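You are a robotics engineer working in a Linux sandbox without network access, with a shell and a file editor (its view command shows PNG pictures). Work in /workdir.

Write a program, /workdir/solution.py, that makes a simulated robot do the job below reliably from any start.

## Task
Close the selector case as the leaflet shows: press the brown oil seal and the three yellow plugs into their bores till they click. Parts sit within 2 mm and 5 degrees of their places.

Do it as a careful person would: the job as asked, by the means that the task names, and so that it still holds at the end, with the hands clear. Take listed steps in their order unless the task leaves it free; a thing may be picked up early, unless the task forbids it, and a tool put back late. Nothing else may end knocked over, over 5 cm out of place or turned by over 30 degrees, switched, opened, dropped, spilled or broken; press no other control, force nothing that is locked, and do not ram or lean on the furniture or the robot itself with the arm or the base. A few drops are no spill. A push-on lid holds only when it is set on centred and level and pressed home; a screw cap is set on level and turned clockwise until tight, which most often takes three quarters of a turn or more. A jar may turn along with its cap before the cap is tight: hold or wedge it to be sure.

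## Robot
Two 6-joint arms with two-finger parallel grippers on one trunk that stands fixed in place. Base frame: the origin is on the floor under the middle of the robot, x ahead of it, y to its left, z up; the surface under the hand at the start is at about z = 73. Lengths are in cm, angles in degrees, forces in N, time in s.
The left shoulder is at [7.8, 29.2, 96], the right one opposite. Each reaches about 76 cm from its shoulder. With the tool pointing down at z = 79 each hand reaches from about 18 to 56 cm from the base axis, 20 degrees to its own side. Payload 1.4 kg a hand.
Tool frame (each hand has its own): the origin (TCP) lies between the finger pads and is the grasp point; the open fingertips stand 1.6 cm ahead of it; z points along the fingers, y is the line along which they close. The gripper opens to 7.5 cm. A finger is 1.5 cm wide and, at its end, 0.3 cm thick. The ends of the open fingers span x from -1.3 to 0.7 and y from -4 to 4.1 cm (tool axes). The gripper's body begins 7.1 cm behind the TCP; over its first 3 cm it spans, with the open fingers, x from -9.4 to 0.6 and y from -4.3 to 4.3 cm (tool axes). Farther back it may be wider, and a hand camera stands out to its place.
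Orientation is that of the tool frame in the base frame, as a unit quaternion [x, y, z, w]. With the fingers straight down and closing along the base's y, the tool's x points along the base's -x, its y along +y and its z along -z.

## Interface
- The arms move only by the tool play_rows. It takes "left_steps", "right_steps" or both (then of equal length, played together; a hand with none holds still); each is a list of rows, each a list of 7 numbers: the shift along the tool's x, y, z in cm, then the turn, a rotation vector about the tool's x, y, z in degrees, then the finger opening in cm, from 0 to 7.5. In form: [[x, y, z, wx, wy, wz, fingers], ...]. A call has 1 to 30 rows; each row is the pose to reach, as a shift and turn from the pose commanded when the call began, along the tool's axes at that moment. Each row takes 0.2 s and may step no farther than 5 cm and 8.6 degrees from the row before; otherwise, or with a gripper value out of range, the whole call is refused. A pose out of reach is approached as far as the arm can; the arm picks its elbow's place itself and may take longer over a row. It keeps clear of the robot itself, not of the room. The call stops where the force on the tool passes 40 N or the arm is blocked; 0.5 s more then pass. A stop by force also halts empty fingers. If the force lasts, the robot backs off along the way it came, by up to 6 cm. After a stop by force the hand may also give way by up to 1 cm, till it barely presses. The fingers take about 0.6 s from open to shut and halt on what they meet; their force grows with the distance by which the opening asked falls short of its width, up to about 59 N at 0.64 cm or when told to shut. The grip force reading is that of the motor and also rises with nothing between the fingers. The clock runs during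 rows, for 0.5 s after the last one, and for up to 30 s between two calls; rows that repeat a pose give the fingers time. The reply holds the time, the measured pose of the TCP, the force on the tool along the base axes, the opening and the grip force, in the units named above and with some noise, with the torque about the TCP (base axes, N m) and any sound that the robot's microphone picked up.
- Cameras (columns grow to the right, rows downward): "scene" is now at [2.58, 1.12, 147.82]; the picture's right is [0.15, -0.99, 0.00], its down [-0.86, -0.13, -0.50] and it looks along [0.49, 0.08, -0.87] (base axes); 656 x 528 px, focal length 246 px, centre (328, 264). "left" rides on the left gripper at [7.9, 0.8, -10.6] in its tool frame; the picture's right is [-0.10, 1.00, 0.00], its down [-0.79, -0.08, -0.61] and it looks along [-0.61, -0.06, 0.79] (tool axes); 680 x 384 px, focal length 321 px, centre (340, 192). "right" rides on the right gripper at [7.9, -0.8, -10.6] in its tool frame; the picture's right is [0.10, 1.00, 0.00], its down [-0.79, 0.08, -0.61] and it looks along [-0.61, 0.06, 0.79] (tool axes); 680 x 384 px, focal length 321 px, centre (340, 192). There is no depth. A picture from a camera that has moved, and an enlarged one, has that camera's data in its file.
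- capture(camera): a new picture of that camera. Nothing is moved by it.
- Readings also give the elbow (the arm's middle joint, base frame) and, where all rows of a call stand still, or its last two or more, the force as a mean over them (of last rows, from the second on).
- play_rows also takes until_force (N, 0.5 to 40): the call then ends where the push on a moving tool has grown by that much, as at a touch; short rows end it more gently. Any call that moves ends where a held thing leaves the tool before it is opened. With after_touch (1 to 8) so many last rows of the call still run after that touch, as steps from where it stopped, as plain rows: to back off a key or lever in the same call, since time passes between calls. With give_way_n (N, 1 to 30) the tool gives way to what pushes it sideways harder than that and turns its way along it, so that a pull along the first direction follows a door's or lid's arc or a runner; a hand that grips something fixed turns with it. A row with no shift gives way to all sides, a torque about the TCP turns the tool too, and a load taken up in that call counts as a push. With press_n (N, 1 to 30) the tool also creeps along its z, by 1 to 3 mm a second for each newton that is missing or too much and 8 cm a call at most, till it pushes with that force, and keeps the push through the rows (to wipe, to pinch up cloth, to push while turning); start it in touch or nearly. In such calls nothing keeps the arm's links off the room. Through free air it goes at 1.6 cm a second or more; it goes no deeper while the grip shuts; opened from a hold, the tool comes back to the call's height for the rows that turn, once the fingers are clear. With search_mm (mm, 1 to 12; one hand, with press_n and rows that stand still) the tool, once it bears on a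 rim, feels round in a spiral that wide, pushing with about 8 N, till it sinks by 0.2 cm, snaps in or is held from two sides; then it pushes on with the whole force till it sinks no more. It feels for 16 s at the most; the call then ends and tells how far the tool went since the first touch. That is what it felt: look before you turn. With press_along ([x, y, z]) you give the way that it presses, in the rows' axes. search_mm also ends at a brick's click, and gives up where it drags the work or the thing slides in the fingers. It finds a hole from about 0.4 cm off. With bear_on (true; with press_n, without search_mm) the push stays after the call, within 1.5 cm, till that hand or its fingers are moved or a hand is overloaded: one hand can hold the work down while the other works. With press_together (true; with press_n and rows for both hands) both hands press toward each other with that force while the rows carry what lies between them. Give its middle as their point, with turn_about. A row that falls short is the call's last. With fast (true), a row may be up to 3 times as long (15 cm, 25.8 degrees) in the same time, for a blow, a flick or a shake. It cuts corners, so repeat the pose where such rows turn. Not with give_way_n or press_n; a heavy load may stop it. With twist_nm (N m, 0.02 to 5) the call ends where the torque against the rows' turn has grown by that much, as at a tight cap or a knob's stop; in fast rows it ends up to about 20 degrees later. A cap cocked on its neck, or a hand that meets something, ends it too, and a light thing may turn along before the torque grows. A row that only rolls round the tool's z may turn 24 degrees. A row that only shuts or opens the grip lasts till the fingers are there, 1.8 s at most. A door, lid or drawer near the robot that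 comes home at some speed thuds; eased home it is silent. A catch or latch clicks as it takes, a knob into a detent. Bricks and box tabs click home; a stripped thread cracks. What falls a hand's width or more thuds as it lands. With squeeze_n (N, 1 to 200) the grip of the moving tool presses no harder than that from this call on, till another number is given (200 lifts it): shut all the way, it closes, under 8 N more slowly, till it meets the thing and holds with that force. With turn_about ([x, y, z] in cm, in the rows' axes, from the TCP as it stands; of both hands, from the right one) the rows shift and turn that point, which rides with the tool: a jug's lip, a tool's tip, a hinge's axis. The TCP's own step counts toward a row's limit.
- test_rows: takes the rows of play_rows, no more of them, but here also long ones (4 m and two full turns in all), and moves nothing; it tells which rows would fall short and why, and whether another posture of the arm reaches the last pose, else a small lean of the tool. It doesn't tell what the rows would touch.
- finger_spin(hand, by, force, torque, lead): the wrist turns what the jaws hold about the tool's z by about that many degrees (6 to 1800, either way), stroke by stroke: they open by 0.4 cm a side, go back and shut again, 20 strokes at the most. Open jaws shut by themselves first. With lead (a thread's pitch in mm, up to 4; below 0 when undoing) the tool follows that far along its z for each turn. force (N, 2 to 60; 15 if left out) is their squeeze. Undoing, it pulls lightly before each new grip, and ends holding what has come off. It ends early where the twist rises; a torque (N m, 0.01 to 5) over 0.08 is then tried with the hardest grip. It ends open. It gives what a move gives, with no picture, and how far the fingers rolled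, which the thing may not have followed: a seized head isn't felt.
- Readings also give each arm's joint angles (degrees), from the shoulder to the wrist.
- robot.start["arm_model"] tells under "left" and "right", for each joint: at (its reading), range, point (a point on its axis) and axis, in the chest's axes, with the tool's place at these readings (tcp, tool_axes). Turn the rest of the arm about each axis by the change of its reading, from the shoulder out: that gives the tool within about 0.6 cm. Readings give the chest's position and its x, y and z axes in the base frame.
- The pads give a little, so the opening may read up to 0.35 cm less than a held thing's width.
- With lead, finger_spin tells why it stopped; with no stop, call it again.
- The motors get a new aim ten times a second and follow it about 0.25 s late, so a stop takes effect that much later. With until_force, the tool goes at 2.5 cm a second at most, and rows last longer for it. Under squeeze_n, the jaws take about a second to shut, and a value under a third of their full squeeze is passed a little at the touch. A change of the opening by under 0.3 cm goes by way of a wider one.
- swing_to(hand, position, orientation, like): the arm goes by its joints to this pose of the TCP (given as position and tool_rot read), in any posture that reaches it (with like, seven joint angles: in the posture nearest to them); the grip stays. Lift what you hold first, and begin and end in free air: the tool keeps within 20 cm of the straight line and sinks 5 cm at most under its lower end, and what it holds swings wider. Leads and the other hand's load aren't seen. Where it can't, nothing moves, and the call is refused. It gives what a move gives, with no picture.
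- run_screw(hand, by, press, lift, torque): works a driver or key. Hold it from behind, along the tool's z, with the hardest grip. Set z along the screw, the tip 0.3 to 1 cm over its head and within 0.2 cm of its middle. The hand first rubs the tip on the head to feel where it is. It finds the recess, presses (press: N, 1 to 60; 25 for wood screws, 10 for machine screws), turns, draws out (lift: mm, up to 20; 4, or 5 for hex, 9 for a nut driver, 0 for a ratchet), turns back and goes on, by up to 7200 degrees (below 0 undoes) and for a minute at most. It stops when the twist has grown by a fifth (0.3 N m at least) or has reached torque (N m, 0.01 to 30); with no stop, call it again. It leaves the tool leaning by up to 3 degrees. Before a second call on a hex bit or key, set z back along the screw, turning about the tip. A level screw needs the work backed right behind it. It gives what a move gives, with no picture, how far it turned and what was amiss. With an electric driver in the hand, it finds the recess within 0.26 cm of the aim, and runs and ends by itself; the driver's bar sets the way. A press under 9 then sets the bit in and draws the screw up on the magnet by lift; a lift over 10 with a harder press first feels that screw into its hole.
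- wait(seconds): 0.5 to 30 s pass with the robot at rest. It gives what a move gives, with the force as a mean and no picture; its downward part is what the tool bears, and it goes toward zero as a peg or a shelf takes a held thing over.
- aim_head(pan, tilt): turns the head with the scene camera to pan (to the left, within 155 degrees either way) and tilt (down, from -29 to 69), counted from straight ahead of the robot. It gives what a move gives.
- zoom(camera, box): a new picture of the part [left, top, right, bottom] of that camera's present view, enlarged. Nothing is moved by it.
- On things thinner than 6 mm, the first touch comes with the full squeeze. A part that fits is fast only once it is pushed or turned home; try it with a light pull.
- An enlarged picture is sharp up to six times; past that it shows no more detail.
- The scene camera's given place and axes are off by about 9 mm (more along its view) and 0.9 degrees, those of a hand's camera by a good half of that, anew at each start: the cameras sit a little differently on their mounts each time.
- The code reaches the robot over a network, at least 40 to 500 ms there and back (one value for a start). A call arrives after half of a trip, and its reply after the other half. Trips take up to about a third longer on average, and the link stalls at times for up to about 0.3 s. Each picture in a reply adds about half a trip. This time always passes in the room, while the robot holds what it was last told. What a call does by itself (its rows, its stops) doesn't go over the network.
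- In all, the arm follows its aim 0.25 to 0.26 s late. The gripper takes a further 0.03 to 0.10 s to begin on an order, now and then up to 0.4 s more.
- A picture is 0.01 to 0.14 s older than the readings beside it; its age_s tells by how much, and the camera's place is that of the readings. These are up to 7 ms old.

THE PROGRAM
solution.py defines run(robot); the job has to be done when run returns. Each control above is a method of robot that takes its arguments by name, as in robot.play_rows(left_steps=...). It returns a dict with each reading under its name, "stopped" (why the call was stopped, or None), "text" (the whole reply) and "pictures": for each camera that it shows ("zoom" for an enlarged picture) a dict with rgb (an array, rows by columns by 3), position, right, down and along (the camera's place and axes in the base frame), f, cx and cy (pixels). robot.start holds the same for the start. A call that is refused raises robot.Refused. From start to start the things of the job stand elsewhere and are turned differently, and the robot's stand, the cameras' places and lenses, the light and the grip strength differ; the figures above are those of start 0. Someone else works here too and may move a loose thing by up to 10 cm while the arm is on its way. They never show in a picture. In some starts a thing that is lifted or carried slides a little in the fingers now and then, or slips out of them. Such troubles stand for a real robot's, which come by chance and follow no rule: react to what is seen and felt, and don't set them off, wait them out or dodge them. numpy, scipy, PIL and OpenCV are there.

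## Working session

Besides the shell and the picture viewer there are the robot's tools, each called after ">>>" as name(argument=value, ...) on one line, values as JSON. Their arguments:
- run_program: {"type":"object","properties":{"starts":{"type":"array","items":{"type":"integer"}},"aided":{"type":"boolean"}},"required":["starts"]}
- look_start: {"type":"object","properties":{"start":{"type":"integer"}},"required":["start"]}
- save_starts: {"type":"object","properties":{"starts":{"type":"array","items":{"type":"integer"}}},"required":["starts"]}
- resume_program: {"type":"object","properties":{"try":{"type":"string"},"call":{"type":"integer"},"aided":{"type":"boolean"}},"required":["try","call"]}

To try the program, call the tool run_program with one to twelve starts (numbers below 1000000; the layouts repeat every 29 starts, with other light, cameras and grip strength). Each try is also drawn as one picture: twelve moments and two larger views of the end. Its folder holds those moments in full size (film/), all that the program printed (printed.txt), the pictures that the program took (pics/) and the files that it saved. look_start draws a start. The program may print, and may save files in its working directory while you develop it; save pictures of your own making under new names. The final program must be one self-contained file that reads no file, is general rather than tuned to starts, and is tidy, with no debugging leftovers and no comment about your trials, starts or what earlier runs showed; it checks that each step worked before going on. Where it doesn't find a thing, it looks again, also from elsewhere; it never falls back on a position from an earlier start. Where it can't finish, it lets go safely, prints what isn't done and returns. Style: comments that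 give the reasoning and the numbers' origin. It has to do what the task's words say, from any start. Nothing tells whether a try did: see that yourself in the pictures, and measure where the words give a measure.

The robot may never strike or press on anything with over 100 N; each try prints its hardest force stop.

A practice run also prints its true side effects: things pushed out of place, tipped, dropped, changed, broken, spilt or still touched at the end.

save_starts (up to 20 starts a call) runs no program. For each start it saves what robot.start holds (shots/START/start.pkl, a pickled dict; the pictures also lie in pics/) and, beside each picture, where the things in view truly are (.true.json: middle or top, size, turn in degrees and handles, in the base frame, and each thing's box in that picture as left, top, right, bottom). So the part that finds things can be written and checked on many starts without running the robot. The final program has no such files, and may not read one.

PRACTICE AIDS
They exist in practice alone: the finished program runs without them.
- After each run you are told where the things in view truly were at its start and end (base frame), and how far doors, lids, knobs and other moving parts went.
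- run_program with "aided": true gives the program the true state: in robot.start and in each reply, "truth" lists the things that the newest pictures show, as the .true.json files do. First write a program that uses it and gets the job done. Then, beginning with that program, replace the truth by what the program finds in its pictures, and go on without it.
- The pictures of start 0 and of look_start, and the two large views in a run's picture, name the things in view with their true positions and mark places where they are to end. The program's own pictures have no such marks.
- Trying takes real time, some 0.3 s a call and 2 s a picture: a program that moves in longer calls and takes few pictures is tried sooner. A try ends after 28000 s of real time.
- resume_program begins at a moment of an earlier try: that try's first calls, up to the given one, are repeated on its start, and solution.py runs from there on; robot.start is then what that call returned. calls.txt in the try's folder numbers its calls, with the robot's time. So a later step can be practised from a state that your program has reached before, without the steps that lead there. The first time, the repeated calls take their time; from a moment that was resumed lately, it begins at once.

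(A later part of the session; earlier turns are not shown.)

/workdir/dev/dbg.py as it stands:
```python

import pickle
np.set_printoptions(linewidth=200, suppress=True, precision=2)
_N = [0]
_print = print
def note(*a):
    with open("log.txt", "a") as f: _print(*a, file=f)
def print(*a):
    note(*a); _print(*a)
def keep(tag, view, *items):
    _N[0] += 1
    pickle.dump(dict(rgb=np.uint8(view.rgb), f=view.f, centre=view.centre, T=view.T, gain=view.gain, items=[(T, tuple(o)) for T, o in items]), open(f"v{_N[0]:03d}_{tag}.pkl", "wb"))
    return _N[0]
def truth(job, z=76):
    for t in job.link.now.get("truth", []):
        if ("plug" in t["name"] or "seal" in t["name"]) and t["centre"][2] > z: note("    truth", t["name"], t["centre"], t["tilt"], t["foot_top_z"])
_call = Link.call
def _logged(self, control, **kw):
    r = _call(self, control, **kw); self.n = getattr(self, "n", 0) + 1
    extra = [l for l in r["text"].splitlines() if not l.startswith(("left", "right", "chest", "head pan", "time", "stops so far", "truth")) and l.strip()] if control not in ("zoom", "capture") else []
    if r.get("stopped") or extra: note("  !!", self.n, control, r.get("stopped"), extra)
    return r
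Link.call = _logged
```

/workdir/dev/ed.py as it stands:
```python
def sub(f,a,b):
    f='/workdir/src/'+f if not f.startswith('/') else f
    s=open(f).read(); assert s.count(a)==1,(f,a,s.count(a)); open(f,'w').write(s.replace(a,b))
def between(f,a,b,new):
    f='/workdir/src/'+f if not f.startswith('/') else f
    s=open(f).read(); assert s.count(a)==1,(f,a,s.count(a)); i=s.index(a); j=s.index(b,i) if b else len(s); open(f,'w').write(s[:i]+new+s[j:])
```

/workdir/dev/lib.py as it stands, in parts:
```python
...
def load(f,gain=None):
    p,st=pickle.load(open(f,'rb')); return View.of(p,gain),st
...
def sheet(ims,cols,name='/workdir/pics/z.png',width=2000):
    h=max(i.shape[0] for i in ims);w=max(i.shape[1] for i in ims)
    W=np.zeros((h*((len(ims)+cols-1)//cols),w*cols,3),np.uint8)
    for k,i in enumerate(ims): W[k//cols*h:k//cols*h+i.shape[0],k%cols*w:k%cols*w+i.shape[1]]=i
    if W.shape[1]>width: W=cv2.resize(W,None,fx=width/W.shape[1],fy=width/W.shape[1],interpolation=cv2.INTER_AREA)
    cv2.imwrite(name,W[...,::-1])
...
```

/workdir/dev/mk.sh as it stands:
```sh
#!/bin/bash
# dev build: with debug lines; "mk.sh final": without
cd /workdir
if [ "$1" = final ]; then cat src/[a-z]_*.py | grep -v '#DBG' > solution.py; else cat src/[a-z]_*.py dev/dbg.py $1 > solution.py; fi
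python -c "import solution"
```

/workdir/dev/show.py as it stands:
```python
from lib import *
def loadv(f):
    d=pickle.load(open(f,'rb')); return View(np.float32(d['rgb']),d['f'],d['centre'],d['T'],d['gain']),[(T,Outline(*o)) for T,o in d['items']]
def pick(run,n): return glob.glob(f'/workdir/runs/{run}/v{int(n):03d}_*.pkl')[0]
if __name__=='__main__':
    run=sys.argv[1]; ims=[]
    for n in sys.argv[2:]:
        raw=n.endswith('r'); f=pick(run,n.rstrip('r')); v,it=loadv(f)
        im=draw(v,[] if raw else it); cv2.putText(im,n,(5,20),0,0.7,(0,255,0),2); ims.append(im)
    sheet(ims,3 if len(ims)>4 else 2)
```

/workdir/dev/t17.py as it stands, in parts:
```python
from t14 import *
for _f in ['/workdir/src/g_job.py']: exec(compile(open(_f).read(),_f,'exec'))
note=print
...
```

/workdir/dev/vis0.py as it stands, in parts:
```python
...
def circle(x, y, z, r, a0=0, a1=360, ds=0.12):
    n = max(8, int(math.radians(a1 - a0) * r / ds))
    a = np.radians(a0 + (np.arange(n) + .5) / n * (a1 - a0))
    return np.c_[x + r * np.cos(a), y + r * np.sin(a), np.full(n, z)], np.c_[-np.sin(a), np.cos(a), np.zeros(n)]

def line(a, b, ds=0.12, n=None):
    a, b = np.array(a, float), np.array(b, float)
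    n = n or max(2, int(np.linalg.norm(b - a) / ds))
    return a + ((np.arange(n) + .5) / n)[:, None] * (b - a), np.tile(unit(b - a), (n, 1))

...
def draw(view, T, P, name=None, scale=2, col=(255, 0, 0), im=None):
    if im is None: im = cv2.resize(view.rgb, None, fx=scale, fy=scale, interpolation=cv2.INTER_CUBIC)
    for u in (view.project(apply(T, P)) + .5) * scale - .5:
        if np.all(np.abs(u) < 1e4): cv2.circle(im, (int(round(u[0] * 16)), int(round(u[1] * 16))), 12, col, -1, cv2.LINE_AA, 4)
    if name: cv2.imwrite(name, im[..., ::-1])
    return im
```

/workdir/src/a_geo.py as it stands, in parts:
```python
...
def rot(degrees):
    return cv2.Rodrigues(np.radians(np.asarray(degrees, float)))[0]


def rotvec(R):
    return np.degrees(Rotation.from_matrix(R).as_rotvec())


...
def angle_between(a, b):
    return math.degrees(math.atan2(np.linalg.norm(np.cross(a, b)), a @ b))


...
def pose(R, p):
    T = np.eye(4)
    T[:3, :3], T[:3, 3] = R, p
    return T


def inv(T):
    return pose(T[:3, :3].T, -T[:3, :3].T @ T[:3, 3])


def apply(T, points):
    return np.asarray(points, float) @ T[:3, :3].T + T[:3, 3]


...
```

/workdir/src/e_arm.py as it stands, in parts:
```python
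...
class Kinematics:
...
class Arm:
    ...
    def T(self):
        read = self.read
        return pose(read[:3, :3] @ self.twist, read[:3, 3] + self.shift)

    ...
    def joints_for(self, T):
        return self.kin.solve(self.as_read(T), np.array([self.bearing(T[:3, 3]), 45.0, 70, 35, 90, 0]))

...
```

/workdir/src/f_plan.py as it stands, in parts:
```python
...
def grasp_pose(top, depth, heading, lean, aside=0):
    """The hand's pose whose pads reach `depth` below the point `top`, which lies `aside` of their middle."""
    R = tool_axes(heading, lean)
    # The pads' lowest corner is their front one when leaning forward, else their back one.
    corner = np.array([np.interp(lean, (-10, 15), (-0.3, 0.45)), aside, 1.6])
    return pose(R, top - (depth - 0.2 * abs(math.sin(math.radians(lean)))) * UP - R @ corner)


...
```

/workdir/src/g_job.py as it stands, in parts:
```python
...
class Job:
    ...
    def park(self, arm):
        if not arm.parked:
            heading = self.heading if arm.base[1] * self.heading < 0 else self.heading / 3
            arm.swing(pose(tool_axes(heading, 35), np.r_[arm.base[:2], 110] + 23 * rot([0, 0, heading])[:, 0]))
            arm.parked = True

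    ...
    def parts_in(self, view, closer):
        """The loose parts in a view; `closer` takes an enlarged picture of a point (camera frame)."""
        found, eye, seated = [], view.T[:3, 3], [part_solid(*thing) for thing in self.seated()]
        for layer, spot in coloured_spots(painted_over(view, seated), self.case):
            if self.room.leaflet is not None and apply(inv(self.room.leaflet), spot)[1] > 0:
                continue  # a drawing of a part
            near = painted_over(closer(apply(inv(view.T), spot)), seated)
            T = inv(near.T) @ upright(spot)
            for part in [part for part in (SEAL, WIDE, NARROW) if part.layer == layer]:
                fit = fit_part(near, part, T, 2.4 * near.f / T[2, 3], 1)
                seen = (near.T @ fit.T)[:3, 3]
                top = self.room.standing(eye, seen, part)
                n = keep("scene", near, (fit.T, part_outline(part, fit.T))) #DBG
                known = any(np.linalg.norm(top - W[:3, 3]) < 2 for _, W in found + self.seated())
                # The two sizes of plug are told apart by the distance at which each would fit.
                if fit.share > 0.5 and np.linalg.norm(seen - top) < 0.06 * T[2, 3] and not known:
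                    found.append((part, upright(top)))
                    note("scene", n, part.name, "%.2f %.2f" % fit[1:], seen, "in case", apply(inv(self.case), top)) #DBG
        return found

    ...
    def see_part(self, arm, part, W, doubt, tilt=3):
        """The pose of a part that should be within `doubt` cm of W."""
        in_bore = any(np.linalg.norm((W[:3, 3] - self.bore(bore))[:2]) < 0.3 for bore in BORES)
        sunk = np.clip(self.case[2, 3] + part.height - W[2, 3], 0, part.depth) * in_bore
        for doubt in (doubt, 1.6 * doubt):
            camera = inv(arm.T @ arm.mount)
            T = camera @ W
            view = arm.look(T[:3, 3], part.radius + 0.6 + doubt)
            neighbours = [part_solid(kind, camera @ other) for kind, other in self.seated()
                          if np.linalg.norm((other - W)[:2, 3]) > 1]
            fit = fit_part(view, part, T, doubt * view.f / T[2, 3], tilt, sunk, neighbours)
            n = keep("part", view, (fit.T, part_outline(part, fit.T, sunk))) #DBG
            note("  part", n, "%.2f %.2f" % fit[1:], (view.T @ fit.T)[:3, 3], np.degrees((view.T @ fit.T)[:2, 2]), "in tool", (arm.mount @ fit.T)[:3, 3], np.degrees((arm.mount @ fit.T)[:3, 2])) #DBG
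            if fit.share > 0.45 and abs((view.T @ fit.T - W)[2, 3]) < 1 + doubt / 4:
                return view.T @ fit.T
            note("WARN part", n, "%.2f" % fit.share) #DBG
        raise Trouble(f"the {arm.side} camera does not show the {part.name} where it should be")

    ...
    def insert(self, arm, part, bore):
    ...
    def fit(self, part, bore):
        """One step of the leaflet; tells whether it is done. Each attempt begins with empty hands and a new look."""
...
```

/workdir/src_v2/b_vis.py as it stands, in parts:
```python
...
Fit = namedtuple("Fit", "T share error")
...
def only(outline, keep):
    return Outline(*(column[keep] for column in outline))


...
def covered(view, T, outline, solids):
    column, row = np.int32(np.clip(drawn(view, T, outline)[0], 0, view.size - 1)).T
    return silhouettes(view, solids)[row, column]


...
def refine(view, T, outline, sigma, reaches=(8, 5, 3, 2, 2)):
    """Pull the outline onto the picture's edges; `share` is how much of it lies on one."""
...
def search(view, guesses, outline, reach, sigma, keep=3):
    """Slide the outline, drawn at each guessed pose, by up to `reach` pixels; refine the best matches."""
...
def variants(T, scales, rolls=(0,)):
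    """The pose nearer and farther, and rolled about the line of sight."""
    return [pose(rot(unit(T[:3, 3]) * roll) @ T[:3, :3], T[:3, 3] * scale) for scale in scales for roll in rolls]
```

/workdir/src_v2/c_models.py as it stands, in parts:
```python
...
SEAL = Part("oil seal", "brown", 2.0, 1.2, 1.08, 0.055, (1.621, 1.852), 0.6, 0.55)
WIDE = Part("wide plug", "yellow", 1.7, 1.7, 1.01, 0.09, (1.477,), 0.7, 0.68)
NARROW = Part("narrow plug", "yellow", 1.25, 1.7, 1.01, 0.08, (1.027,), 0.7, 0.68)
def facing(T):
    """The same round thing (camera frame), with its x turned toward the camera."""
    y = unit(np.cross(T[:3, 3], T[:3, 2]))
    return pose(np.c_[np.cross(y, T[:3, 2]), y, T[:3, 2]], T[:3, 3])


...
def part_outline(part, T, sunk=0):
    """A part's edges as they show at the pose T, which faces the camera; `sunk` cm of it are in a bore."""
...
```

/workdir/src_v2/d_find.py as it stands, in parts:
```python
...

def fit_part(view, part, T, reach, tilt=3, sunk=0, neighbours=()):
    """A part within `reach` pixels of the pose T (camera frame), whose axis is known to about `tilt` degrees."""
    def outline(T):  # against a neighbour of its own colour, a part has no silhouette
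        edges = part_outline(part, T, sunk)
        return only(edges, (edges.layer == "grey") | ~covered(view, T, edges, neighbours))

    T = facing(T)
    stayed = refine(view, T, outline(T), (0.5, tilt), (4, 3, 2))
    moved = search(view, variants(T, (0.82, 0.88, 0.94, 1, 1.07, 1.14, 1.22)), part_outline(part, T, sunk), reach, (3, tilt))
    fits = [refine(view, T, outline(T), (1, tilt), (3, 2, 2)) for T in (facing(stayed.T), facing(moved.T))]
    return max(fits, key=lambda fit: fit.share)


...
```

View /workdir/pics/z.png

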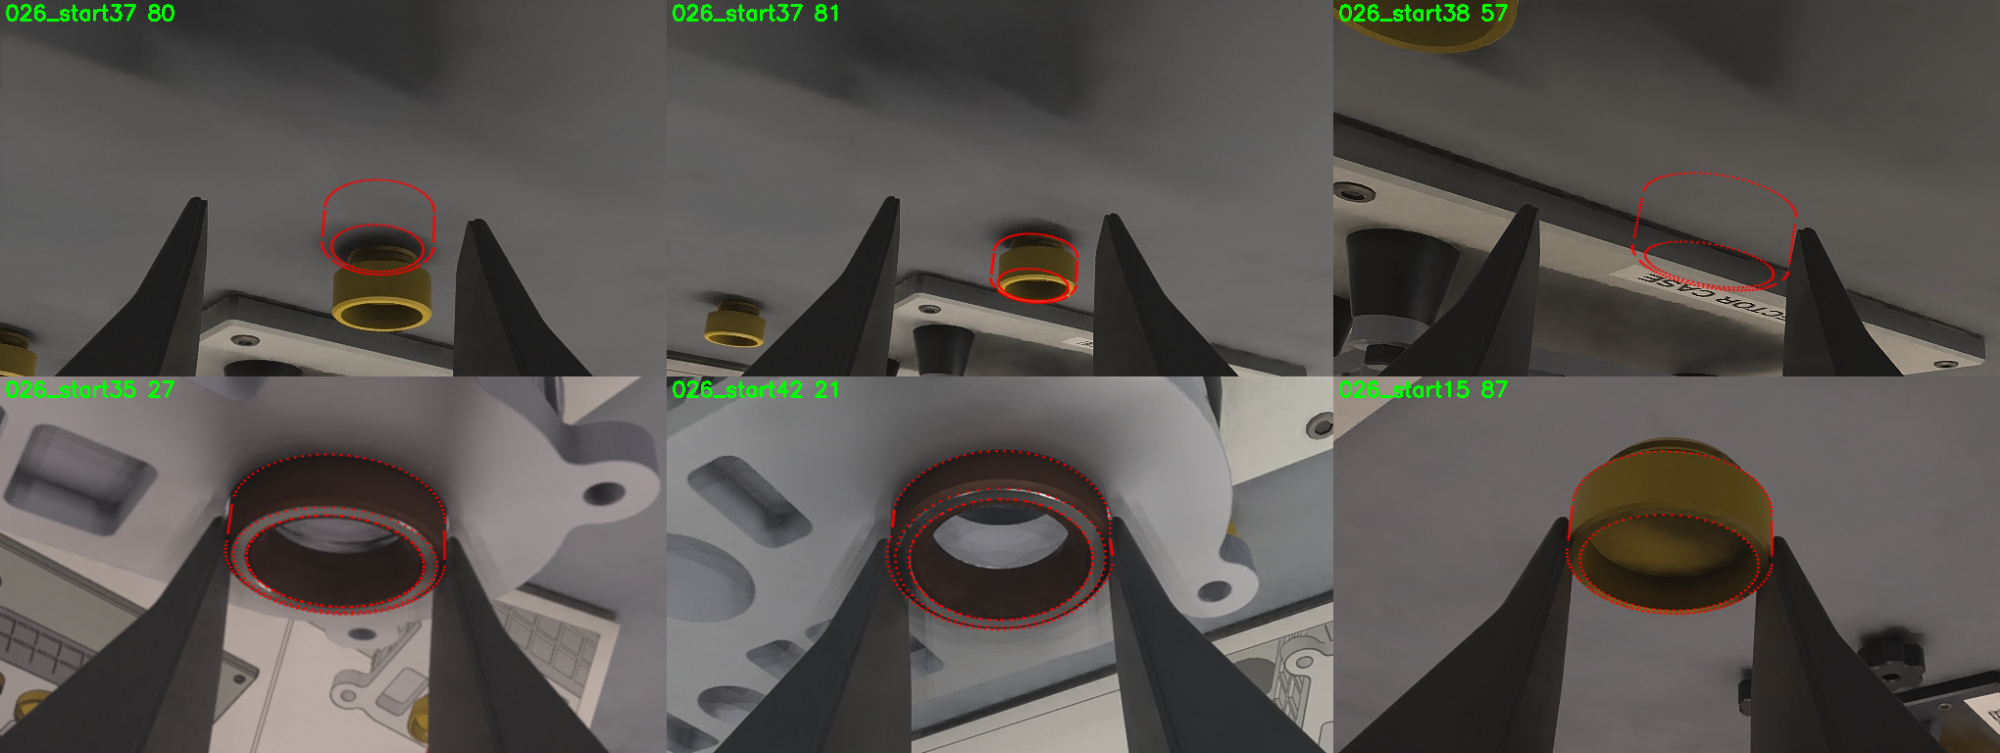

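```bash
cd /workdir/dev; nproc; cat > t19.py <<'E'
from show import *
import re, multiprocessing as mp
cv2.setNumThreads(1)
def cases():
    for d in sorted(glob.glob('/workdir/runs/02[56]_start*')):
        part=None
        for l in open(d+'/log.txt'):
            if l.startswith('=='): part=SEAL if 'seal' in l else WIDE if 'wide' in l else NARROW
            m=re.match(r'  part (\d+) ([\d.]+) .*in tool \[(.*?)\]',l)
            if m:
                t=np.array(m[3].split(),float)
                if np.linalg.norm(t)<3.2: yield d.split('/')[-1],int(m[1]),float(m[2]),part
def one(c):
    run,n,share,part=c
    v,it=loadv(pick(run,n)); T=it[0][0]
    rng=np.random.default_rng(n)
    P=pose(rot(rng.normal(0,2,3))@T[:3,:3],T[:3,3]+rng.normal(0,0.12,3))
    f=fit_part(v,part,P,0.8*v.f/T[2,3],8)
    return share,f.share,np.linalg.norm(f.T[:3,3]-T[:3,3]),angle_between(f.T[:3,2],T[:3,2]),f.error
if __name__=='__main__':
    cs=list(cases()); cs=[c for k,c in enumerate(cs) if c[2]<0.62 or k%3==0]
    with mp.Pool(4) as p: r=np.array(p.map(one,cs))
    for part in (SEAL,WIDE,NARROW):
        k=np.array([c[3] is part for c in cs])&(r[:,0]>0.5)
        print(part.name,k.sum(),'share',np.percentile(r[k,1],[0,5,50]),'dpos',np.percentile(r[k,2],[50,90,100]).round(3),'dang',np.percentile(r[k,3],[50,90,100]))
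    for c,x in zip(cs,r):
        if x[0]<0.55 or x[1]<0.55 or x[2]>0.15: print(c[0],c[1],c[3].name,x)
E
time python t19.py
```

```text
2
oil seal 92 share [0.38 0.52 0.74] dpos [0.01 0.06 0.33] dang [0.02 0.08 2.45]
wide plug 63 share [0.56 0.69 0.8 ] dpos [0.01 0.05 0.14] dang [0.02 0.06 1.3 ]
narrow plug 137 share [0.27 0.63 0.76] dpos [0.   0.02 0.62] dang [0.02 0.06 5.05]
025_start15 23 oil seal [0.56 0.55 0.   0.03 0.25]
025_start15 25 oil seal [0.57 0.52 0.02 0.1  0.24]
025_start15 40 wide plug [ 0.    0.11  3.86 12.41  0.38]
025_start15 41 wide plug [0.09 0.09 1.72 3.29 0.31]
025_start17 15 oil seal [0.76 0.42 0.33 2.45 0.42]
025_start19 10 oil seal [0.   0.   0.05 2.99 9.  ]
025_start19 11 oil seal [0.05 0.05 0.16 2.24 0.63]
025_start19 98 narrow plug [0.6  0.54 0.01 0.01 0.17]
025_start2 17 oil seal [0.61 0.53 0.12 0.11 0.48]
025_start2 23 oil seal [0.57 0.53 0.02 0.09 0.27]
025_start2 25 oil seal [0.59 0.38 0.09 0.1  0.32]
026_start15 11 oil seal [0.   0.   0.1  3.26 9.  ]
026_start15 34 oil seal [0.56 0.53 0.   0.02 0.3 ]
026_start15 36 oil seal [0.55 0.51 0.   0.01 0.3 ]
026_start15 87 wide plug [0.35 0.35 0.04 0.01 0.92]
026_start29 25 oil seal [0.73 0.45 0.3  0.99 0.53]
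026_start29 68 narrow plug [0.7  0.27 0.14 3.81 0.21]
026_start34 80 narrow plug [0.26 0.27 1.05 7.18 0.36]
026_start34 81 narrow plug [0.32 0.63 2.64 2.86 0.18]
026_start35 27 oil seal [0.42 0.3  0.16 3.06 0.69]
026_start35 87 narrow plug [0.65 0.39 0.62 5.05 0.33]
026_start38 57 narrow plug [ 0.11  0.29  4.97 19.92  0.19]
026_start42 21 oil seal [0.38 0.31 0.2  4.38 0.44]
026_start42 54 narrow plug [0.   0.   0.27 2.82 9.  ]
026_start42 55 narrow plug [0.   0.   0.23 3.58 9.  ]
real	0m39.534s
user	1m15.110s
sys	0m1.468s
```

```bash
cd /workdir/dev; cp -r ../src ../src_v3; python - <<'E'
from ed import *
sub('d_find.py','''    stayed = refine(view, T, outline(T), (0.5, tilt), (4, 3, 2))
    moved = search(view, variants(T, (0.82, 0.88, 0.94, 1, 1.07, 1.14, 1.22)), part_outline(part, T, sunk), reach, (3, tilt))
    fits = [refine(view, T, outline(T), (1, tilt), (3, 2, 2)) for T in (facing(stayed.T), facing(moved.T))]
''','''    rough = [refine(view, T, outline(T), (0.5, tilt), reaches) for reaches in ((4, 3, 2), (12, 9, 6, 4, 3, 2))]
    rough.append(search(view, variants(T, (0.82, 0.88, 0.94, 1, 1.07, 1.14, 1.22)), part_outline(part, T, sunk), reach, (3, tilt)))
    fits = [refine(view, T, outline(T), (1, tilt), (3, 2, 2)) for T in (facing(fit.T) for fit in rough)]
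''')
E
time python t19.py
```

```text
oil seal 92 share [0.38 0.52 0.74] dpos [0.01 0.05 0.33] dang [0.02 0.08 2.45]
wide plug 63 share [0.65 0.73 0.81] dpos [0.01 0.03 0.06] dang [0.02 0.04 0.09]
narrow plug 137 share [0.27 0.63 0.77] dpos [0.   0.02 0.62] dang [0.01 0.05 5.89]
025_start15 23 oil seal [0.56 0.55 0.   0.03 0.25]
025_start15 25 oil seal [0.57 0.52 0.02 0.1  0.24]
025_start15 40 wide plug [ 0.    0.11  3.86 12.41  0.38]
025_start15 41 wide plug [0.09 0.09 1.72 3.29 0.31]
025_start17 15 oil seal [0.76 0.42 0.33 2.45 0.42]
025_start19 10 oil seal [0.   0.   0.05 2.99 9.  ]
025_start19 11 oil seal [0.05 0.05 0.16 2.24 0.63]
025_start19 98 narrow plug [0.6  0.54 0.01 0.01 0.17]
025_start2 23 oil seal [0.57 0.53 0.02 0.09 0.27]
025_start2 25 oil seal [0.59 0.38 0.09 0.1  0.32]
026_start15 11 oil seal [0.   0.   0.1  3.26 9.  ]
026_start15 34 oil seal [0.56 0.53 0.02 0.05 0.27]
026_start15 36 oil seal [0.55 0.51 0.01 0.03 0.31]
026_start15 87 wide plug [0.35 0.48 0.47 2.01 0.31]
026_start29 25 oil seal [0.73 0.45 0.3  0.99 0.53]
026_start29 68 narrow plug [0.7  0.27 0.42 5.89 0.53]
026_start34 80 narrow plug [0.26 0.34 0.35 6.04 0.26]
026_start34 81 narrow plug [0.32 0.63 2.64 2.86 0.18]
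026_start35 27 oil seal [0.42 0.33 0.19 3.3  0.58]
026_start35 87 narrow plug [0.65 0.39 0.62 5.05 0.33]
026_start38 57 narrow plug [ 0.11  0.29  4.97 19.92  0.19]
026_start42 21 oil seal [0.38 0.31 0.2  4.38 0.44]
026_start42 54 narrow plug [0.   0.   0.27 2.82 9.  ]
026_start42 55 narrow plug [0.   0.   0.23 3.58 9.  ]
real	0m39.710s
user	1m16.609s
sys	0m1.165s
```

```bash
cd /workdir/dev; python - <<'E'
from ed import *
between('d_find.py','''    T = facing(T)
    rough''','''

def coloured_spots''','''    best = Fit(T, 0.0, 9.0)
    # From a start that is tilted wrongly, the rim's close edges are mixed up; so other tilts are tried as well.
    for lean in tilt / 2 * np.array([(0, 0, 0), (0, 1, 0), (0, -1, 0), (1, 0, 0), (-1, 0, 0)]):
        start = facing(facing(T) @ pose(rot(lean), [0, 0, 0]))
        stayed = refine(view, start, outline(start), (0.5, tilt), (4, 3, 2))
        moved = search(view, variants(start, (0.82, 0.88, 0.94, 1, 1.07, 1.14, 1.22)), part_outline(part, start, sunk), reach, (3, tilt))
        fits = [refine(view, rough, outline(rough), (1, tilt), (3, 2, 2)) for rough in (facing(stayed.T), facing(moved.T))]
        best = max(best, *fits, key=lambda fit: fit.share)
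        if best.share > 0.65:
            break
    return best
''')
E
time python t19.py
```

```text
oil seal 92 share [0.38 0.55 0.74] dpos [0.01 0.04 0.12] dang [0.02 0.07 0.1 ]
wide plug 63 share [0.66 0.71 0.8 ] dpos [0.01 0.04 0.07] dang [0.02 0.05 0.14]
narrow plug 137 share [0.55 0.64 0.76] dpos [0.   0.02 4.71] dang [0.02 0.05 0.15]
025_start15 23 oil seal [0.56 0.55 0.   0.03 0.25]
025_start15 25 oil seal [0.57 0.53 0.02 0.06 0.25]
025_start15 40 wide plug [ 0.    0.11  3.86 12.41  0.38]
025_start15 41 wide plug [0.09 0.1  0.7  9.15 0.25]
025_start19 10 oil seal [0.   0.   0.05 2.99 9.  ]
025_start19 11 oil seal [ 0.05  0.06  3.12 14.28  0.64]
025_start19 98 narrow plug [0.6  0.55 0.   0.02 0.18]
025_start2 23 oil seal [0.57 0.54 0.03 0.08 0.28]
025_start2 25 oil seal [0.59 0.38 0.09 0.1  0.32]
026_start15 11 oil seal [0.   0.   0.1  3.26 9.  ]
026_start15 34 oil seal [0.56 0.53 0.   0.02 0.3 ]
026_start15 36 oil seal [0.55 0.51 0.   0.01 0.3 ]
026_start15 87 wide plug [0.35 0.78 0.1  0.04 0.17]
026_start15 131 narrow plug [0.66 0.63 4.71 0.14 0.08]
026_start34 80 narrow plug [0.26 0.34 0.18 1.57 0.62]
026_start34 81 narrow plug [0.32 0.63 2.64 2.86 0.18]
026_start35 27 oil seal [0.42 0.57 0.28 0.17 0.3 ]
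026_start38 57 narrow plug [ 0.11  0.29  4.97 19.92  0.19]
026_start42 21 oil seal [0.38 0.41 0.54 3.44 0.39]
026_start42 54 narrow plug [0.   0.   0.27 2.82 9.  ]
026_start42 55 narrow plug [0.   0.   0.23 3.58 9.  ]
real	0m55.630s
user	1m45.850s
sys	0m1.592s
```

```bash
cd /workdir/dev; cat > /tmp/s.py <<'E'
import sys; sys.path.insert(0,'/workdir/dev')
from show import *
ims=[]
for run,n,part in [('026_start15',131,NARROW),('026_start42',21,SEAL),('025_start2',25,SEAL),('026_start34',80,NARROW)]:
    v,it=loadv(pick(run,n)); T=it[0][0]
    rng=np.random.default_rng(n)
    P=pose(rot(rng.normal(0,2,3))@T[:3,:3],T[:3,3]+rng.normal(0,0.12,3))
    f=fit_part(v,part,P,0.8*v.f/T[2,3],8); print(f.share,f.T[:3,3],T[:3,3],v.f)
    im=draw(v,[it[0],(f.T,part_outline(part,f.T))],scale=1.5); cv2.putText(im,f'{run} {n}',(5,20),0,0.7,(0,255,0),2); ims.append(im)
sheet(ims,2)
E
python /tmp/s.py
```

```text
0.6275510204081632 [-0.32 -0.65 18.04] [ 0.16 -1.48 13.43] 969.2
0.41455696202531644 [-0.25 -0.92 13.55] [-0.33 -1.   13.03] 749.1
0.379746835443038 [ 0.22 -1.16 13.87] [ 0.22 -1.17 13.96] 786.9
0.34183673469387754 [-0.67 -0.26 14.1 ] [-0.62 -0.29 14.28] 999.9
```

View /workdir/pics/z.png

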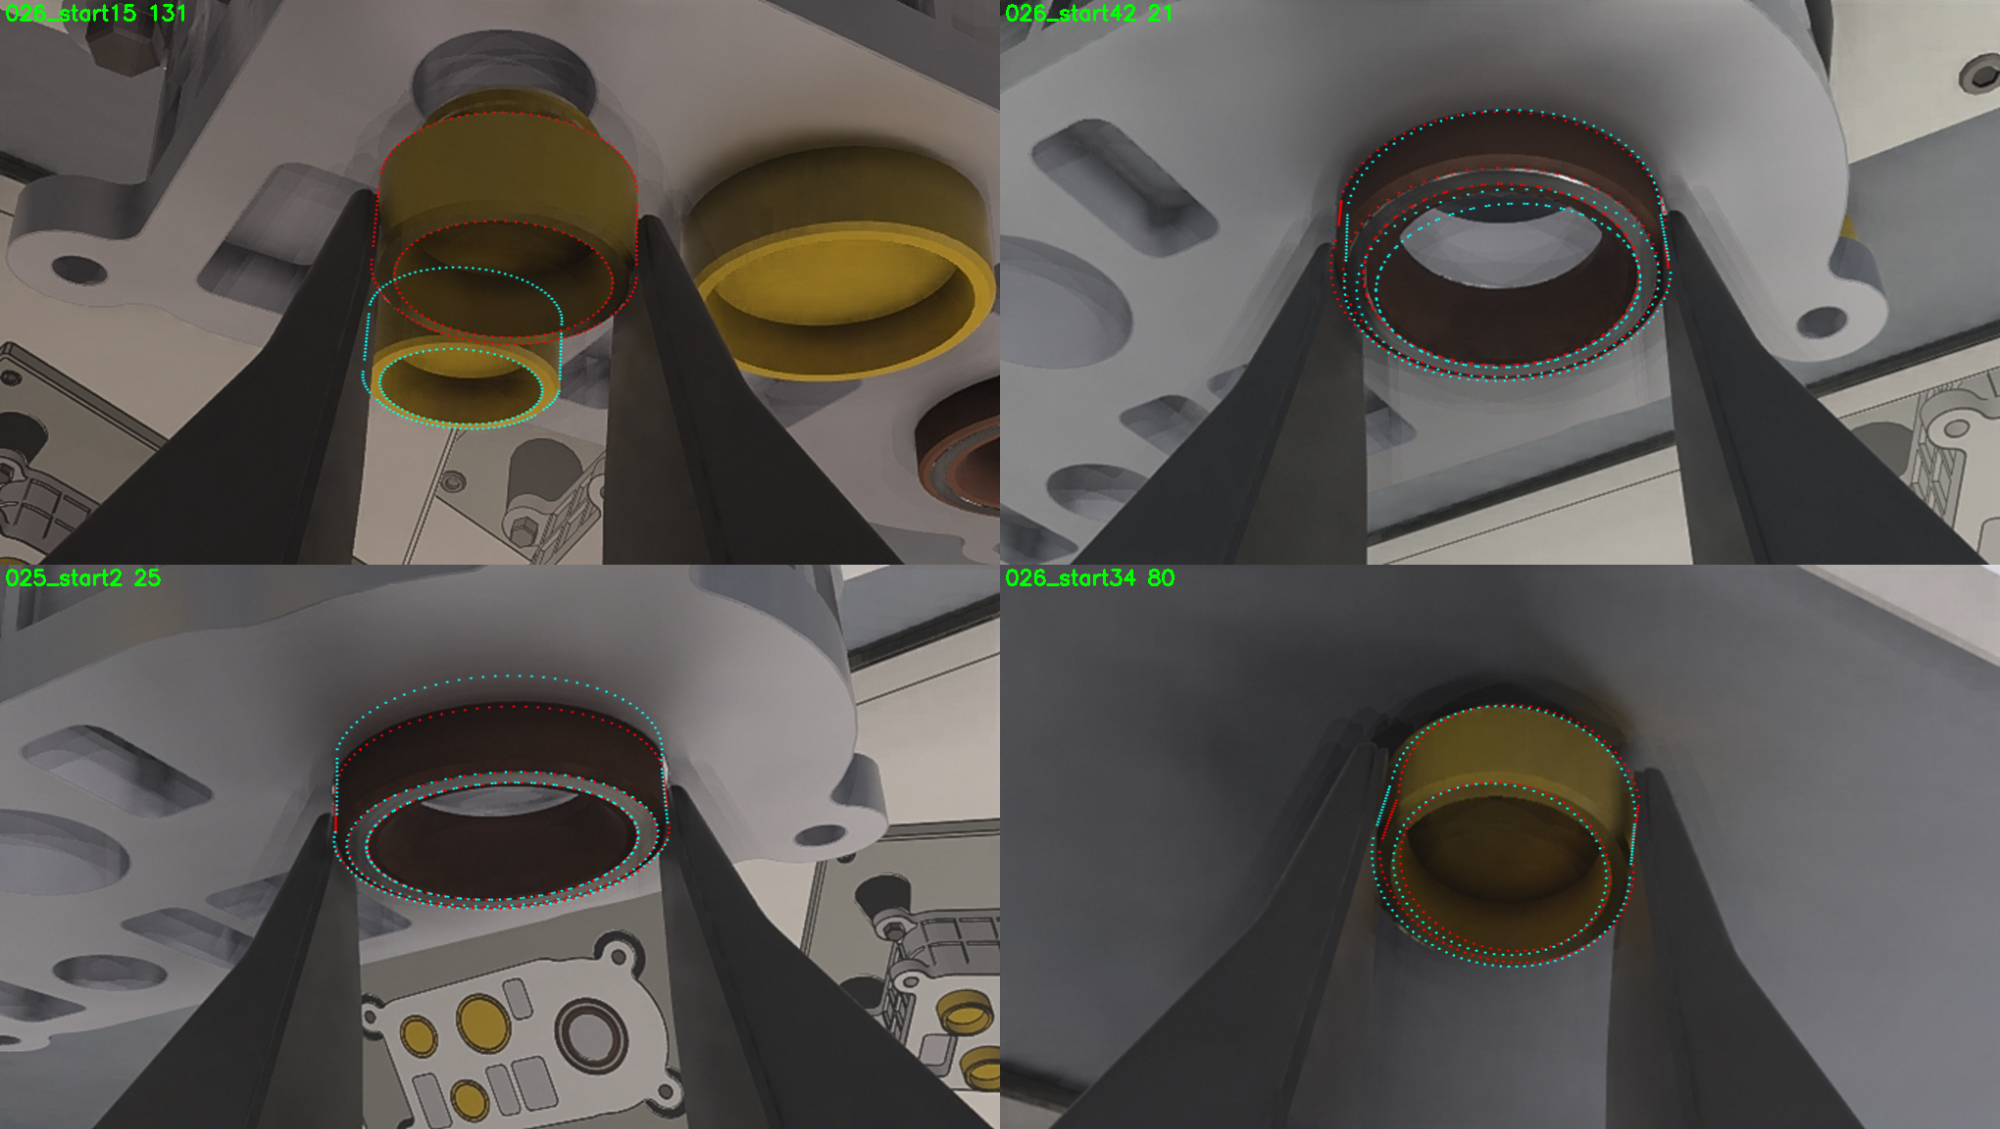

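```bash
cd /workdir; python - <<'E'
import sys; sys.path.insert(0,'dev')
from ed import *
between('d_find.py','def fit_part','''

def coloured_spots''','''def fit_part(view, part, T, doubt, tilt=3, sunk=0, neighbours=()):
    """A part within about `doubt` cm of the pose T (camera frame), whose axis is known to about `tilt` degrees."""
    def outline(T):  # against a neighbour of its own colour, a part has no silhouette
        edges = part_outline(part, T, sunk)
        return only(edges, (edges.layer == "grey") | ~covered(view, T, edges, neighbours))

    best = Fit(T, 0.0, 9.0)
    # From a start that is tilted wrongly, the rim's close edges are mixed up; so other tilts are tried as well.
    for lean in tilt / 2 * np.array([(0, 0, 0), (0, 1, 0), (0, -1, 0), (1, 0, 0), (-1, 0, 0)]):
        start = facing(facing(T) @ pose(rot(lean), [0, 0, 0]))
        stayed = refine(view, start, outline(start), (0.5, tilt), (4, 3, 2))
        guesses = variants(start, (0.82, 0.88, 0.94, 1, 1.07, 1.14, 1.22))
        moved = search(view, guesses, part_outline(part, start, sunk), doubt * view.f / T[2, 3], (3, tilt))
        for rough in facing(stayed.T), facing(moved.T):
            fit = refine(view, rough, outline(rough), (1, tilt), (3, 2, 2))
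            if fit.share > best.share and np.linalg.norm((fit.T - T)[:3, 3]) < 1 + 2 * doubt:
                best = fit
        if best.share > 0.65:
            break
    return best
''')
sub('g_job.py','fit_part(near, part, T, 2.4 * near.f / T[2, 3], 1)','fit_part(near, part, T, 2.4, 1)')
sub('g_job.py','fit_part(view, part, T, doubt * view.f / T[2, 3], tilt, sunk, neighbours)','fit_part(view, part, T, doubt, tilt, sunk, neighbours)')
sub('/workdir/dev/t19.py','0.8*v.f/T[2,3]','0.8')
E
cd dev; python t19.py; grep -n "" ../runs/026_start42/calls.txt | sed -n 165,200p | cut -c1-160; python - <<'E'
import pickle
s=pickle.load(open('/workdir/shots/13/start.pkl','rb')); print(s['arm_model']['left']['range'])
E
```

```text
oil seal 92 share [0.38 0.55 0.74] dpos [0.01 0.04 0.12] dang [0.02 0.07 0.1 ]
wide plug 63 share [0.66 0.71 0.8 ] dpos [0.01 0.04 0.07] dang [0.02 0.05 0.14]
narrow plug 137 share [0.55 0.64 0.76] dpos [0.   0.02 0.04] dang [0.02 0.05 0.15]
025_start15 23 oil seal [0.56 0.55 0.   0.03 0.25]
025_start15 25 oil seal [0.57 0.53 0.02 0.06 0.25]
025_start15 40 wide plug [0.   0.   0.2  2.95 9.  ]
025_start15 41 wide plug [0.09 0.1  0.7  9.15 0.25]
025_start19 10 oil seal [0.   0.   0.05 2.99 9.  ]
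025_start19 11 oil seal [0.05 0.05 1.16 2.84 0.52]
025_start19 98 narrow plug [0.6  0.55 0.   0.02 0.18]
025_start2 23 oil seal [0.57 0.54 0.03 0.08 0.28]
025_start2 25 oil seal [0.59 0.38 0.09 0.1  0.32]
026_start15 11 oil seal [0.   0.   0.1  3.26 9.  ]
026_start15 34 oil seal [0.56 0.53 0.   0.02 0.3 ]
026_start15 36 oil seal [0.55 0.51 0.   0.01 0.3 ]
026_start15 87 wide plug [0.35 0.78 0.1  0.04 0.17]
026_start34 80 narrow plug [0.26 0.34 0.18 1.57 0.62]
026_start34 81 narrow plug [0.32 0.61 2.58 2.86 0.16]
026_start35 27 oil seal [0.42 0.57 0.28 0.17 0.3 ]
026_start38 57 narrow plug [0.11 0.11 1.04 4.74 0.61]
026_start42 21 oil seal [0.38 0.41 0.54 3.44 0.39]
026_start42 54 narrow plug [0.   0.   0.27 2.82 9.  ]
026_start42 55 narrow plug [0.   0.   0.23 3.58 9.  ]
165:165 224.3 s zoom
166:166 225.8 s play_rows
167:167 227.0 s swing_to
168:168 228.4 s wait
169:169 228.4 s zoom
170:170 228.6 s zoom
171:171 233.8 s play_rows
172:172 235.3 s swing_to
173:173 236.5 s wait
174:174 236.6 s zoom
175:175 238.8 s play_rows
176:176 240.7 s play_rows
177:177 240.8 s zoom
178:178 242.6 s play_rows
179:179 242.7 s zoom
180:180 246.1 s play_rows
181:181 246.2 s zoom
182:182 248.9 s play_rows
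183:183 249.0 s zoom
184:184 252.0 s play_rows
185:185 252.1 s zoom
186:186 255.2 s play_rows
187:187 255.3 s zoom
188:188 258.7 s play_rows
189:189 258.8 s zoom
190:190 261.9 s play_rows
191:191 262.7 s play_rows
192:192 263.5 s play_rows
193:193 264.2 s play_rows
194:194 265.7 s swing_to
195:195 267.0 s wait
196:196 267.1 s zoom
197:197 267.3 s zoom
198:198 272.8 s play_rows
199:199 274.1 s swing_to
200:200 275.3 s wait
[[-148.0, 173.0], [-88.0, 118.0], [0.0, 0.0], [2.0, 175.0], [-88.0, 88.0], [2.0, 178.0], [-118.0, 118.0]]
```

```bash
cd /workdir; cat > dev/x5.py <<'E'

def run(robot):
    side = "left"
    print(robot.start["text"])
    for rows in ([[0,0,0.5,0,0,0,4.5],[0,0,1,0,0,0,4.5],[0,0,2,0,0,0,4.5],[0,0,3,0,0,0,4.5],[0,0,4,0,0,0,4.5]], [[0,0,-2,0,0,0,4.5]]):
        r = robot.test_rows(left_steps=rows)
        print({k: v for k, v in r.items() if k not in ("pictures", "truth")})
E
dev/mk.sh dev/x5.py
```

```text
(no output)
```

>>> resume_program(try="026_start42", call=178, aided=true)

```text
start 42: the program ran to its end; ended at 255 s after 2 calls; force stops 9, the hardest at 56 N; side effects: none; picture: runs/027_start42/film.png
truly, at the start (base frame, cm): oil seal middle [45.0, 25.5, 73.6], turned 90.0 degrees; wide bore plug middle [39.2, 50.2, 73.8], turned -154.0 degrees; narrow bore plug middle [21.6, 26.6, 73.8], turned 109.0 degrees; narrow bore plug middle [56.5, 26.8, 73.8], turned -155.0 degrees; leaflet middle [57.0, 55.1, 86.3], turned -42.0 degrees; star knob middle [5.0, 62.6, 74.0], turned -45.0 degrees
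truly, at the end (base frame, cm): oil seal middle [33.6, 42.4, 80.5], turned 136.0 degrees; wide bore plug middle [45.9, 47.1, 73.8], turned -165.0 degrees; narrow bore plug middle [56.5, 26.8, 73.8], turned -155.0 degrees; star knob middle [5.0, 62.6, 74.0], turned -45.0 degrees; leaflet middle [57.0, 55.1, 86.3], turned -42.0 degrees
time: 254.7
left_position: [21.75, 26.54, 77.93]
left_tool_rot: [0.635, 0.726, -0.181, 0.19]
left_ft_force: [0.0, 1.3, 4.3]
left_ft_torque: [-0.01, 0.1, -0.03]
left_width: 4.48
left_finger_force: 0.1
left_joint angles: [-4.3, -2.8, 0.0, 160.8, 21.4, 59.6, -86.5]
left_elbow: [6.56, 30.22, 122.63]
left hand out of reach, approached as far as the arm can: row 4 (row 4: the arm would meet the robot's body; short by 0.6 cm and 1.0 degrees)
right_position: [25.37, -18.24, 109.8]
right_tool_rot: [-0.249, 0.923, 0.084, 0.28]
right_ft_force: [1.0, -0.8, 0.8]
right_ft_torque: [0.03, -0.01, -0.01]
right_width: 7.51
right_finger_force: 0.0
right_joint angles: [30.7, -25.1, 0.0, 99.7, 71.3, 89.4, 0.6]
right_elbow: [-1.61, -34.86, 119.99]
left joints allow a turn about the tool's z of: [0.0, -10.0]
chest position: [0.01, 0.02, 96.0]
chest axes: [[1.0, 0.0, 0.0], [0.0, 1.0, 0.0], [0.0, 0.0, 1.0]]
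head pan, tilt: [30.4, 57.0]
stops so far: 9, the hardest at 56 N
{'stopped': None, 'text': 'every row is in reach', 'every row is in reach': ''}
{'stopped': None, 'text': "left hand would fall short: row 1 (row 1: the arm would meet the robot's body; short by 1.1 cm and 0.0 degrees; no clear posture reaches the last pose from here; it does with the tool turned by [-2.0, 13.0, -7.0] degrees about the base axes)", 'left hand would fall short': "row 1 (row 1: the arm would meet the robot's body; short by 1.1 cm and 0.0 degrees; no clear posture reaches the last pose from here; it does with the tool turned by [-2.0, 13.0, -7.0] degrees about the base axes)"}
```

```bash
cd /workdir; grep -h "stops so far\|force stops" runs/026_start42/printed.txt | tail -1; cat > dev/x6.py <<'E'

def run(robot):
    job = Job(robot)
    for arm in job.arms:
        job.park(arm)
    rng = np.random.default_rng(int(job.heading * 100) % 1000 + 1000)
    out = []
    for k in range(700):
        arm = job.arms[k % 2]
        r, b = rng.uniform(8, 34), rng.uniform(-100, 100)
        top = np.r_[arm.base[:2] + r * rot([0, 0, b])[:2, 0], rng.uniform(74.7, 88)]
        turn = rng.uniform(-120, 120); lean = rng.uniform(-30, 50)
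        T = grasp_pose(top, 0.68, b + turn, lean)
        q = arm.joints_for(T)
        if q is None or top[0] < 12:
            continue
        D = inv(arm.command) @ T
        try:
            t = robot.test_rows(**{arm.side + "_steps": [[*map(float, D[:3, 3]), *map(float, rotvec(D[:3, :3])), 4.5]]})["text"]
        except robot.Refused as e:
            t = "REFUSED " + str(e)
        out.append((arm.side, T, q, r, b, turn, lean, t))
    pickle.dump((out, {k: v for k, v in robot.start.items() if k != "pictures"}), open("tests.pkl", "wb"))
    print(len(out))
E
dev/mk.sh dev/x6.py
```

```text
(no output)
```

>>> run_program(starts=[13,5], aided=true)

```text
start 13: the program ran to its end; ended at 35 s after 405 calls; force stops 0; side effects: none; picture: runs/028_start13/film.png
truly, at the start (base frame, cm): oil seal middle [45.0, 25.5, 73.6], turned 90.0 degrees; wide bore plug middle [39.2, 50.2, 73.8], turned -154.0 degrees; narrow bore plug middle [21.6, 26.6, 73.8], turned 109.0 degrees; narrow bore plug middle [56.5, 26.8, 73.8], turned -155.0 degrees; leaflet middle [57.0, 55.1, 86.3], turned -42.0 degrees; star knob middle [5.0, 62.6, 74.0], turned -45.0 degrees
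truly, at the end (base frame, cm): oil seal middle [45.0, 25.5, 73.6], turned 90.0 degrees; wide bore plug middle [39.2, 50.2, 73.8], turned -154.0 degrees; narrow bore plug middle [21.6, 26.6, 73.8], turned 109.0 degrees; narrow bore plug middle [56.5, 26.8, 73.8], turned -155.0 degrees; leaflet middle [57.0, 55.1, 86.3], turned -42.0 degrees
401

start 5: the program ran to its end; ended at 32 s after 415 calls; force stops 0; side effects: none; picture: runs/028_start5/film.png
truly, at the start (base frame, cm): oil seal middle [35.5, -15.7, 73.6], turned -157.0 degrees; wide bore plug middle [23.5, -26.9, 73.8], turned -27.0 degrees; narrow bore plug middle [44.4, -46.6, 73.8], turned -78.0 degrees; narrow bore plug middle [55.9, -38.4, 73.8], turned -32.0 degrees; star knob middle [62.6, -5.0, 74.0], turned -135.0 degrees
truly, at the end (base frame, cm): oil seal middle [35.5, -15.7, 73.6], turned -157.0 degrees; wide bore plug middle [23.5, -26.9, 73.8], turned -27.0 degrees; narrow bore plug middle [44.4, -46.6, 73.8], turned -78.0 degrees; narrow bore plug middle [55.9, -38.4, 73.8], turned -32.0 degrees
411
```

```bash
cd /workdir/dev; cat > t20.py <<'E'
from lib import *
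import re,collections
import matplotlib; matplotlib.use('Agg'); import matplotlib.pyplot as plt
rows=[]
C=collections.Counter()
for s in (13,5):
    out,st=pickle.load(open(f'../runs/028_start{s}/tests.pkl','rb'))
    kin={sd:Kinematics(st,sd) for sd in ('left','right')}
    for side,T,q,r,b,turn,lean,t in out:
        C[re.sub(r'-?[\d.]+','#',t).replace('right','left')]+=1
        k=kin[side]
        X=np.eye(4);pts=[]
        for axis,point,angle in zip(k.axes,k.points,q-k.at):
            pts.append(apply(X,point)); R=rot(axis*angle); X=X@pose(R,point-R@point)
        rows.append((side,T,q,r,b,turn,lean,t,np.array(pts)))
for t,n in C.most_common(): print(n,t)
pickle.dump(rows,open('/tmp/rows.pkl','wb'))
print(rows[0][-1], rows[0][1][:3,3])
E
python t20.py
```

```text
Traceback (most recent call last):
  File "/workdir/dev/t20.py", line 3, in <module>
    import matplotlib; matplotlib.use('Agg'); import matplotlib.pyplot as plt
    ^^^^^^^^^^^^^^^^^
ModuleNotFoundError: No module named 'matplotlib'
```

```bash
cd /workdir/dev; sed -i '/matplotlib/d' t20.py; python t20.py
```

```text
435 every row is in reach
220 left hand would fall short: row # (row #: the arm would meet the robot's body; short by # cm and # degrees; no clear posture reaches the last pose from here)
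114 left hand would fall short: row # (row #: the arm would meet the robot's body; short by # cm and # degrees; no clear posture reaches the last pose from here; it does with the tool turned by [#, #, #] degrees about the base axes)
35 left hand would fall short: row # (row #: the arm would meet the robot's body; short by # cm and # degrees; another posture of the arm reaches the last pose)
3 left hand would fall short: row # (row #: joint # at its end (# is at the shoulder); short by # cm and # degrees; another posture of the arm reaches the last pose)
1 left hand would fall short: row # (row #: joint #, # at its end (# is at the shoulder); short by # cm and # degrees; no clear posture reaches the last pose from here)
1 left hand would fall short: row # (row #: joint # at its end (# is at the shoulder); short by # cm and # degrees; no clear posture reaches the last pose from here; it does with the tool turned by [#, #, #] degrees about the base axes)
1 left hand would fall short: row # (row #: the arm would meet the other arm; short by # cm and # degrees; another posture of the arm reaches the last pose)
1 left hand would fall short: row # (row #: joint #, # at its end (# is at the shoulder); short by # cm and # degrees; another posture of the arm reaches the last pose)
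1 left hand would fall short: row # (row #: joint # at its end (# is at the shoulder); short by # cm and # degrees; no clear posture reaches the last pose from here)
[[  6.01 -29.98  91.91]
 [  7.54 -31.25  96.  ]
 [ 11.35 -34.42 121.94]
 [ 22.05 -43.34 100.92]
 [ 24.58 -45.44  93.2 ]
 [ 20.52 -43.72  90.26]] [ 13.46 -49.11  79.68]
```

```bash
cd /workdir/dev; cat > t21.py <<'E'
from lib import *
rows=pickle.load(open('/tmp/rows.pkl','rb'))
rows=[r for r in rows if 'every row' in r[7] or ("robot's body" in r[7] and 'no clear' in r[7])]
bad=np.array(['every' not in r[7] for r in rows])
m=np.array([[1,1,1] if r[0]=='left' else [1,-1,1] for r in rows])
P=np.array([r[8] for r in rows])*m[:,None]; tcp=np.array([r[1][:3,3] for r in rows])*m; q=np.array([r[2] for r in rows])
def sep(name,f):
    # largest value at which a pose is still blocked, and share of free ones above
    print(name,'blocked pct',np.percentile(f[bad],[50,90,98,100]),'free pct',np.percentile(f[~bad],[0,2,10,50]))
sep('-elbow',-q[:,2])
for k in (3,4,5):
    sep(f'd{k}',np.linalg.norm(P[:,k]-P[:,0],axis=1)); sep(f'dxy{k}',np.linalg.norm((P[:,k]-P[:,0])[:,:2],axis=1)); sep(f'x{k}',P[:,k,0])
im=np.full((900,1800,3),255,np.uint8)
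for j,k in enumerate((4,5)):
  for p,b,qq in zip(P[:,k],bad,q):
    cv2.circle(im,(int(900*j+(p[0]+20)*13),int(900-(p[1]+5)*13)),4,(0,0,255) if b else (0,160,0),-1)
  for x in range(-20,50,10): cv2.line(im,(900*j+(x+20)*13,0),(900*j+(x+20)*13,900),(200,200,200)); cv2.putText(im,str(x),(900*j+(x+20)*13,20),0,.6,(0,0,0))
  for y in range(0,70,10): cv2.line(im,(0,900-(y+5)*13),(1800,900-(y+5)*13),(200,200,200)); cv2.putText(im,str(y),(0,900-(y+5)*13),0,.6,(0,0,0))
cv2.imwrite('/workdir/pics/z.png',im)
E
python t21.py
```

```text
-elbow blocked pct [-153.22 -130.6  -107.49  -83.68] free pct [-165.09 -156.93 -148.28 -128.4 ]
d3 blocked pct [21.99 30.41 38.56 44.57] free pct [17.35 20.56 23.87 31.39]
dxy3 blocked pct [16.8  27.58 35.14 44.31] free pct [ 9.54 13.1  17.97 27.81]
x3 blocked pct [17.82 23.52 26.89 31.89] free pct [ 7.71 13.24 17.67 27.58]
d4 blocked pct [21.75 31.73 37.92 45.34] free pct [18.16 22.2  24.49 32.93]
dxy4 blocked pct [20.79 31.2  36.89 45.09] free pct [14.86 18.85 22.69 31.72]
x4 blocked pct [20.93 26.44 28.48 32.56] free pct [ 7.91 14.68 21.29 31.13]
d5 blocked pct [17.36 27.48 33.5  40.64] free pct [13.63 17.44 20.12 28.93]
dxy5 blocked pct [16.89 27.17 32.94 40.13] free pct [11.62 16.09 19.01 28.24]
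x5 blocked pct [18.44 22.91 24.94 27.59] free pct [ 8.72 14.72 20.18 27.75]
```

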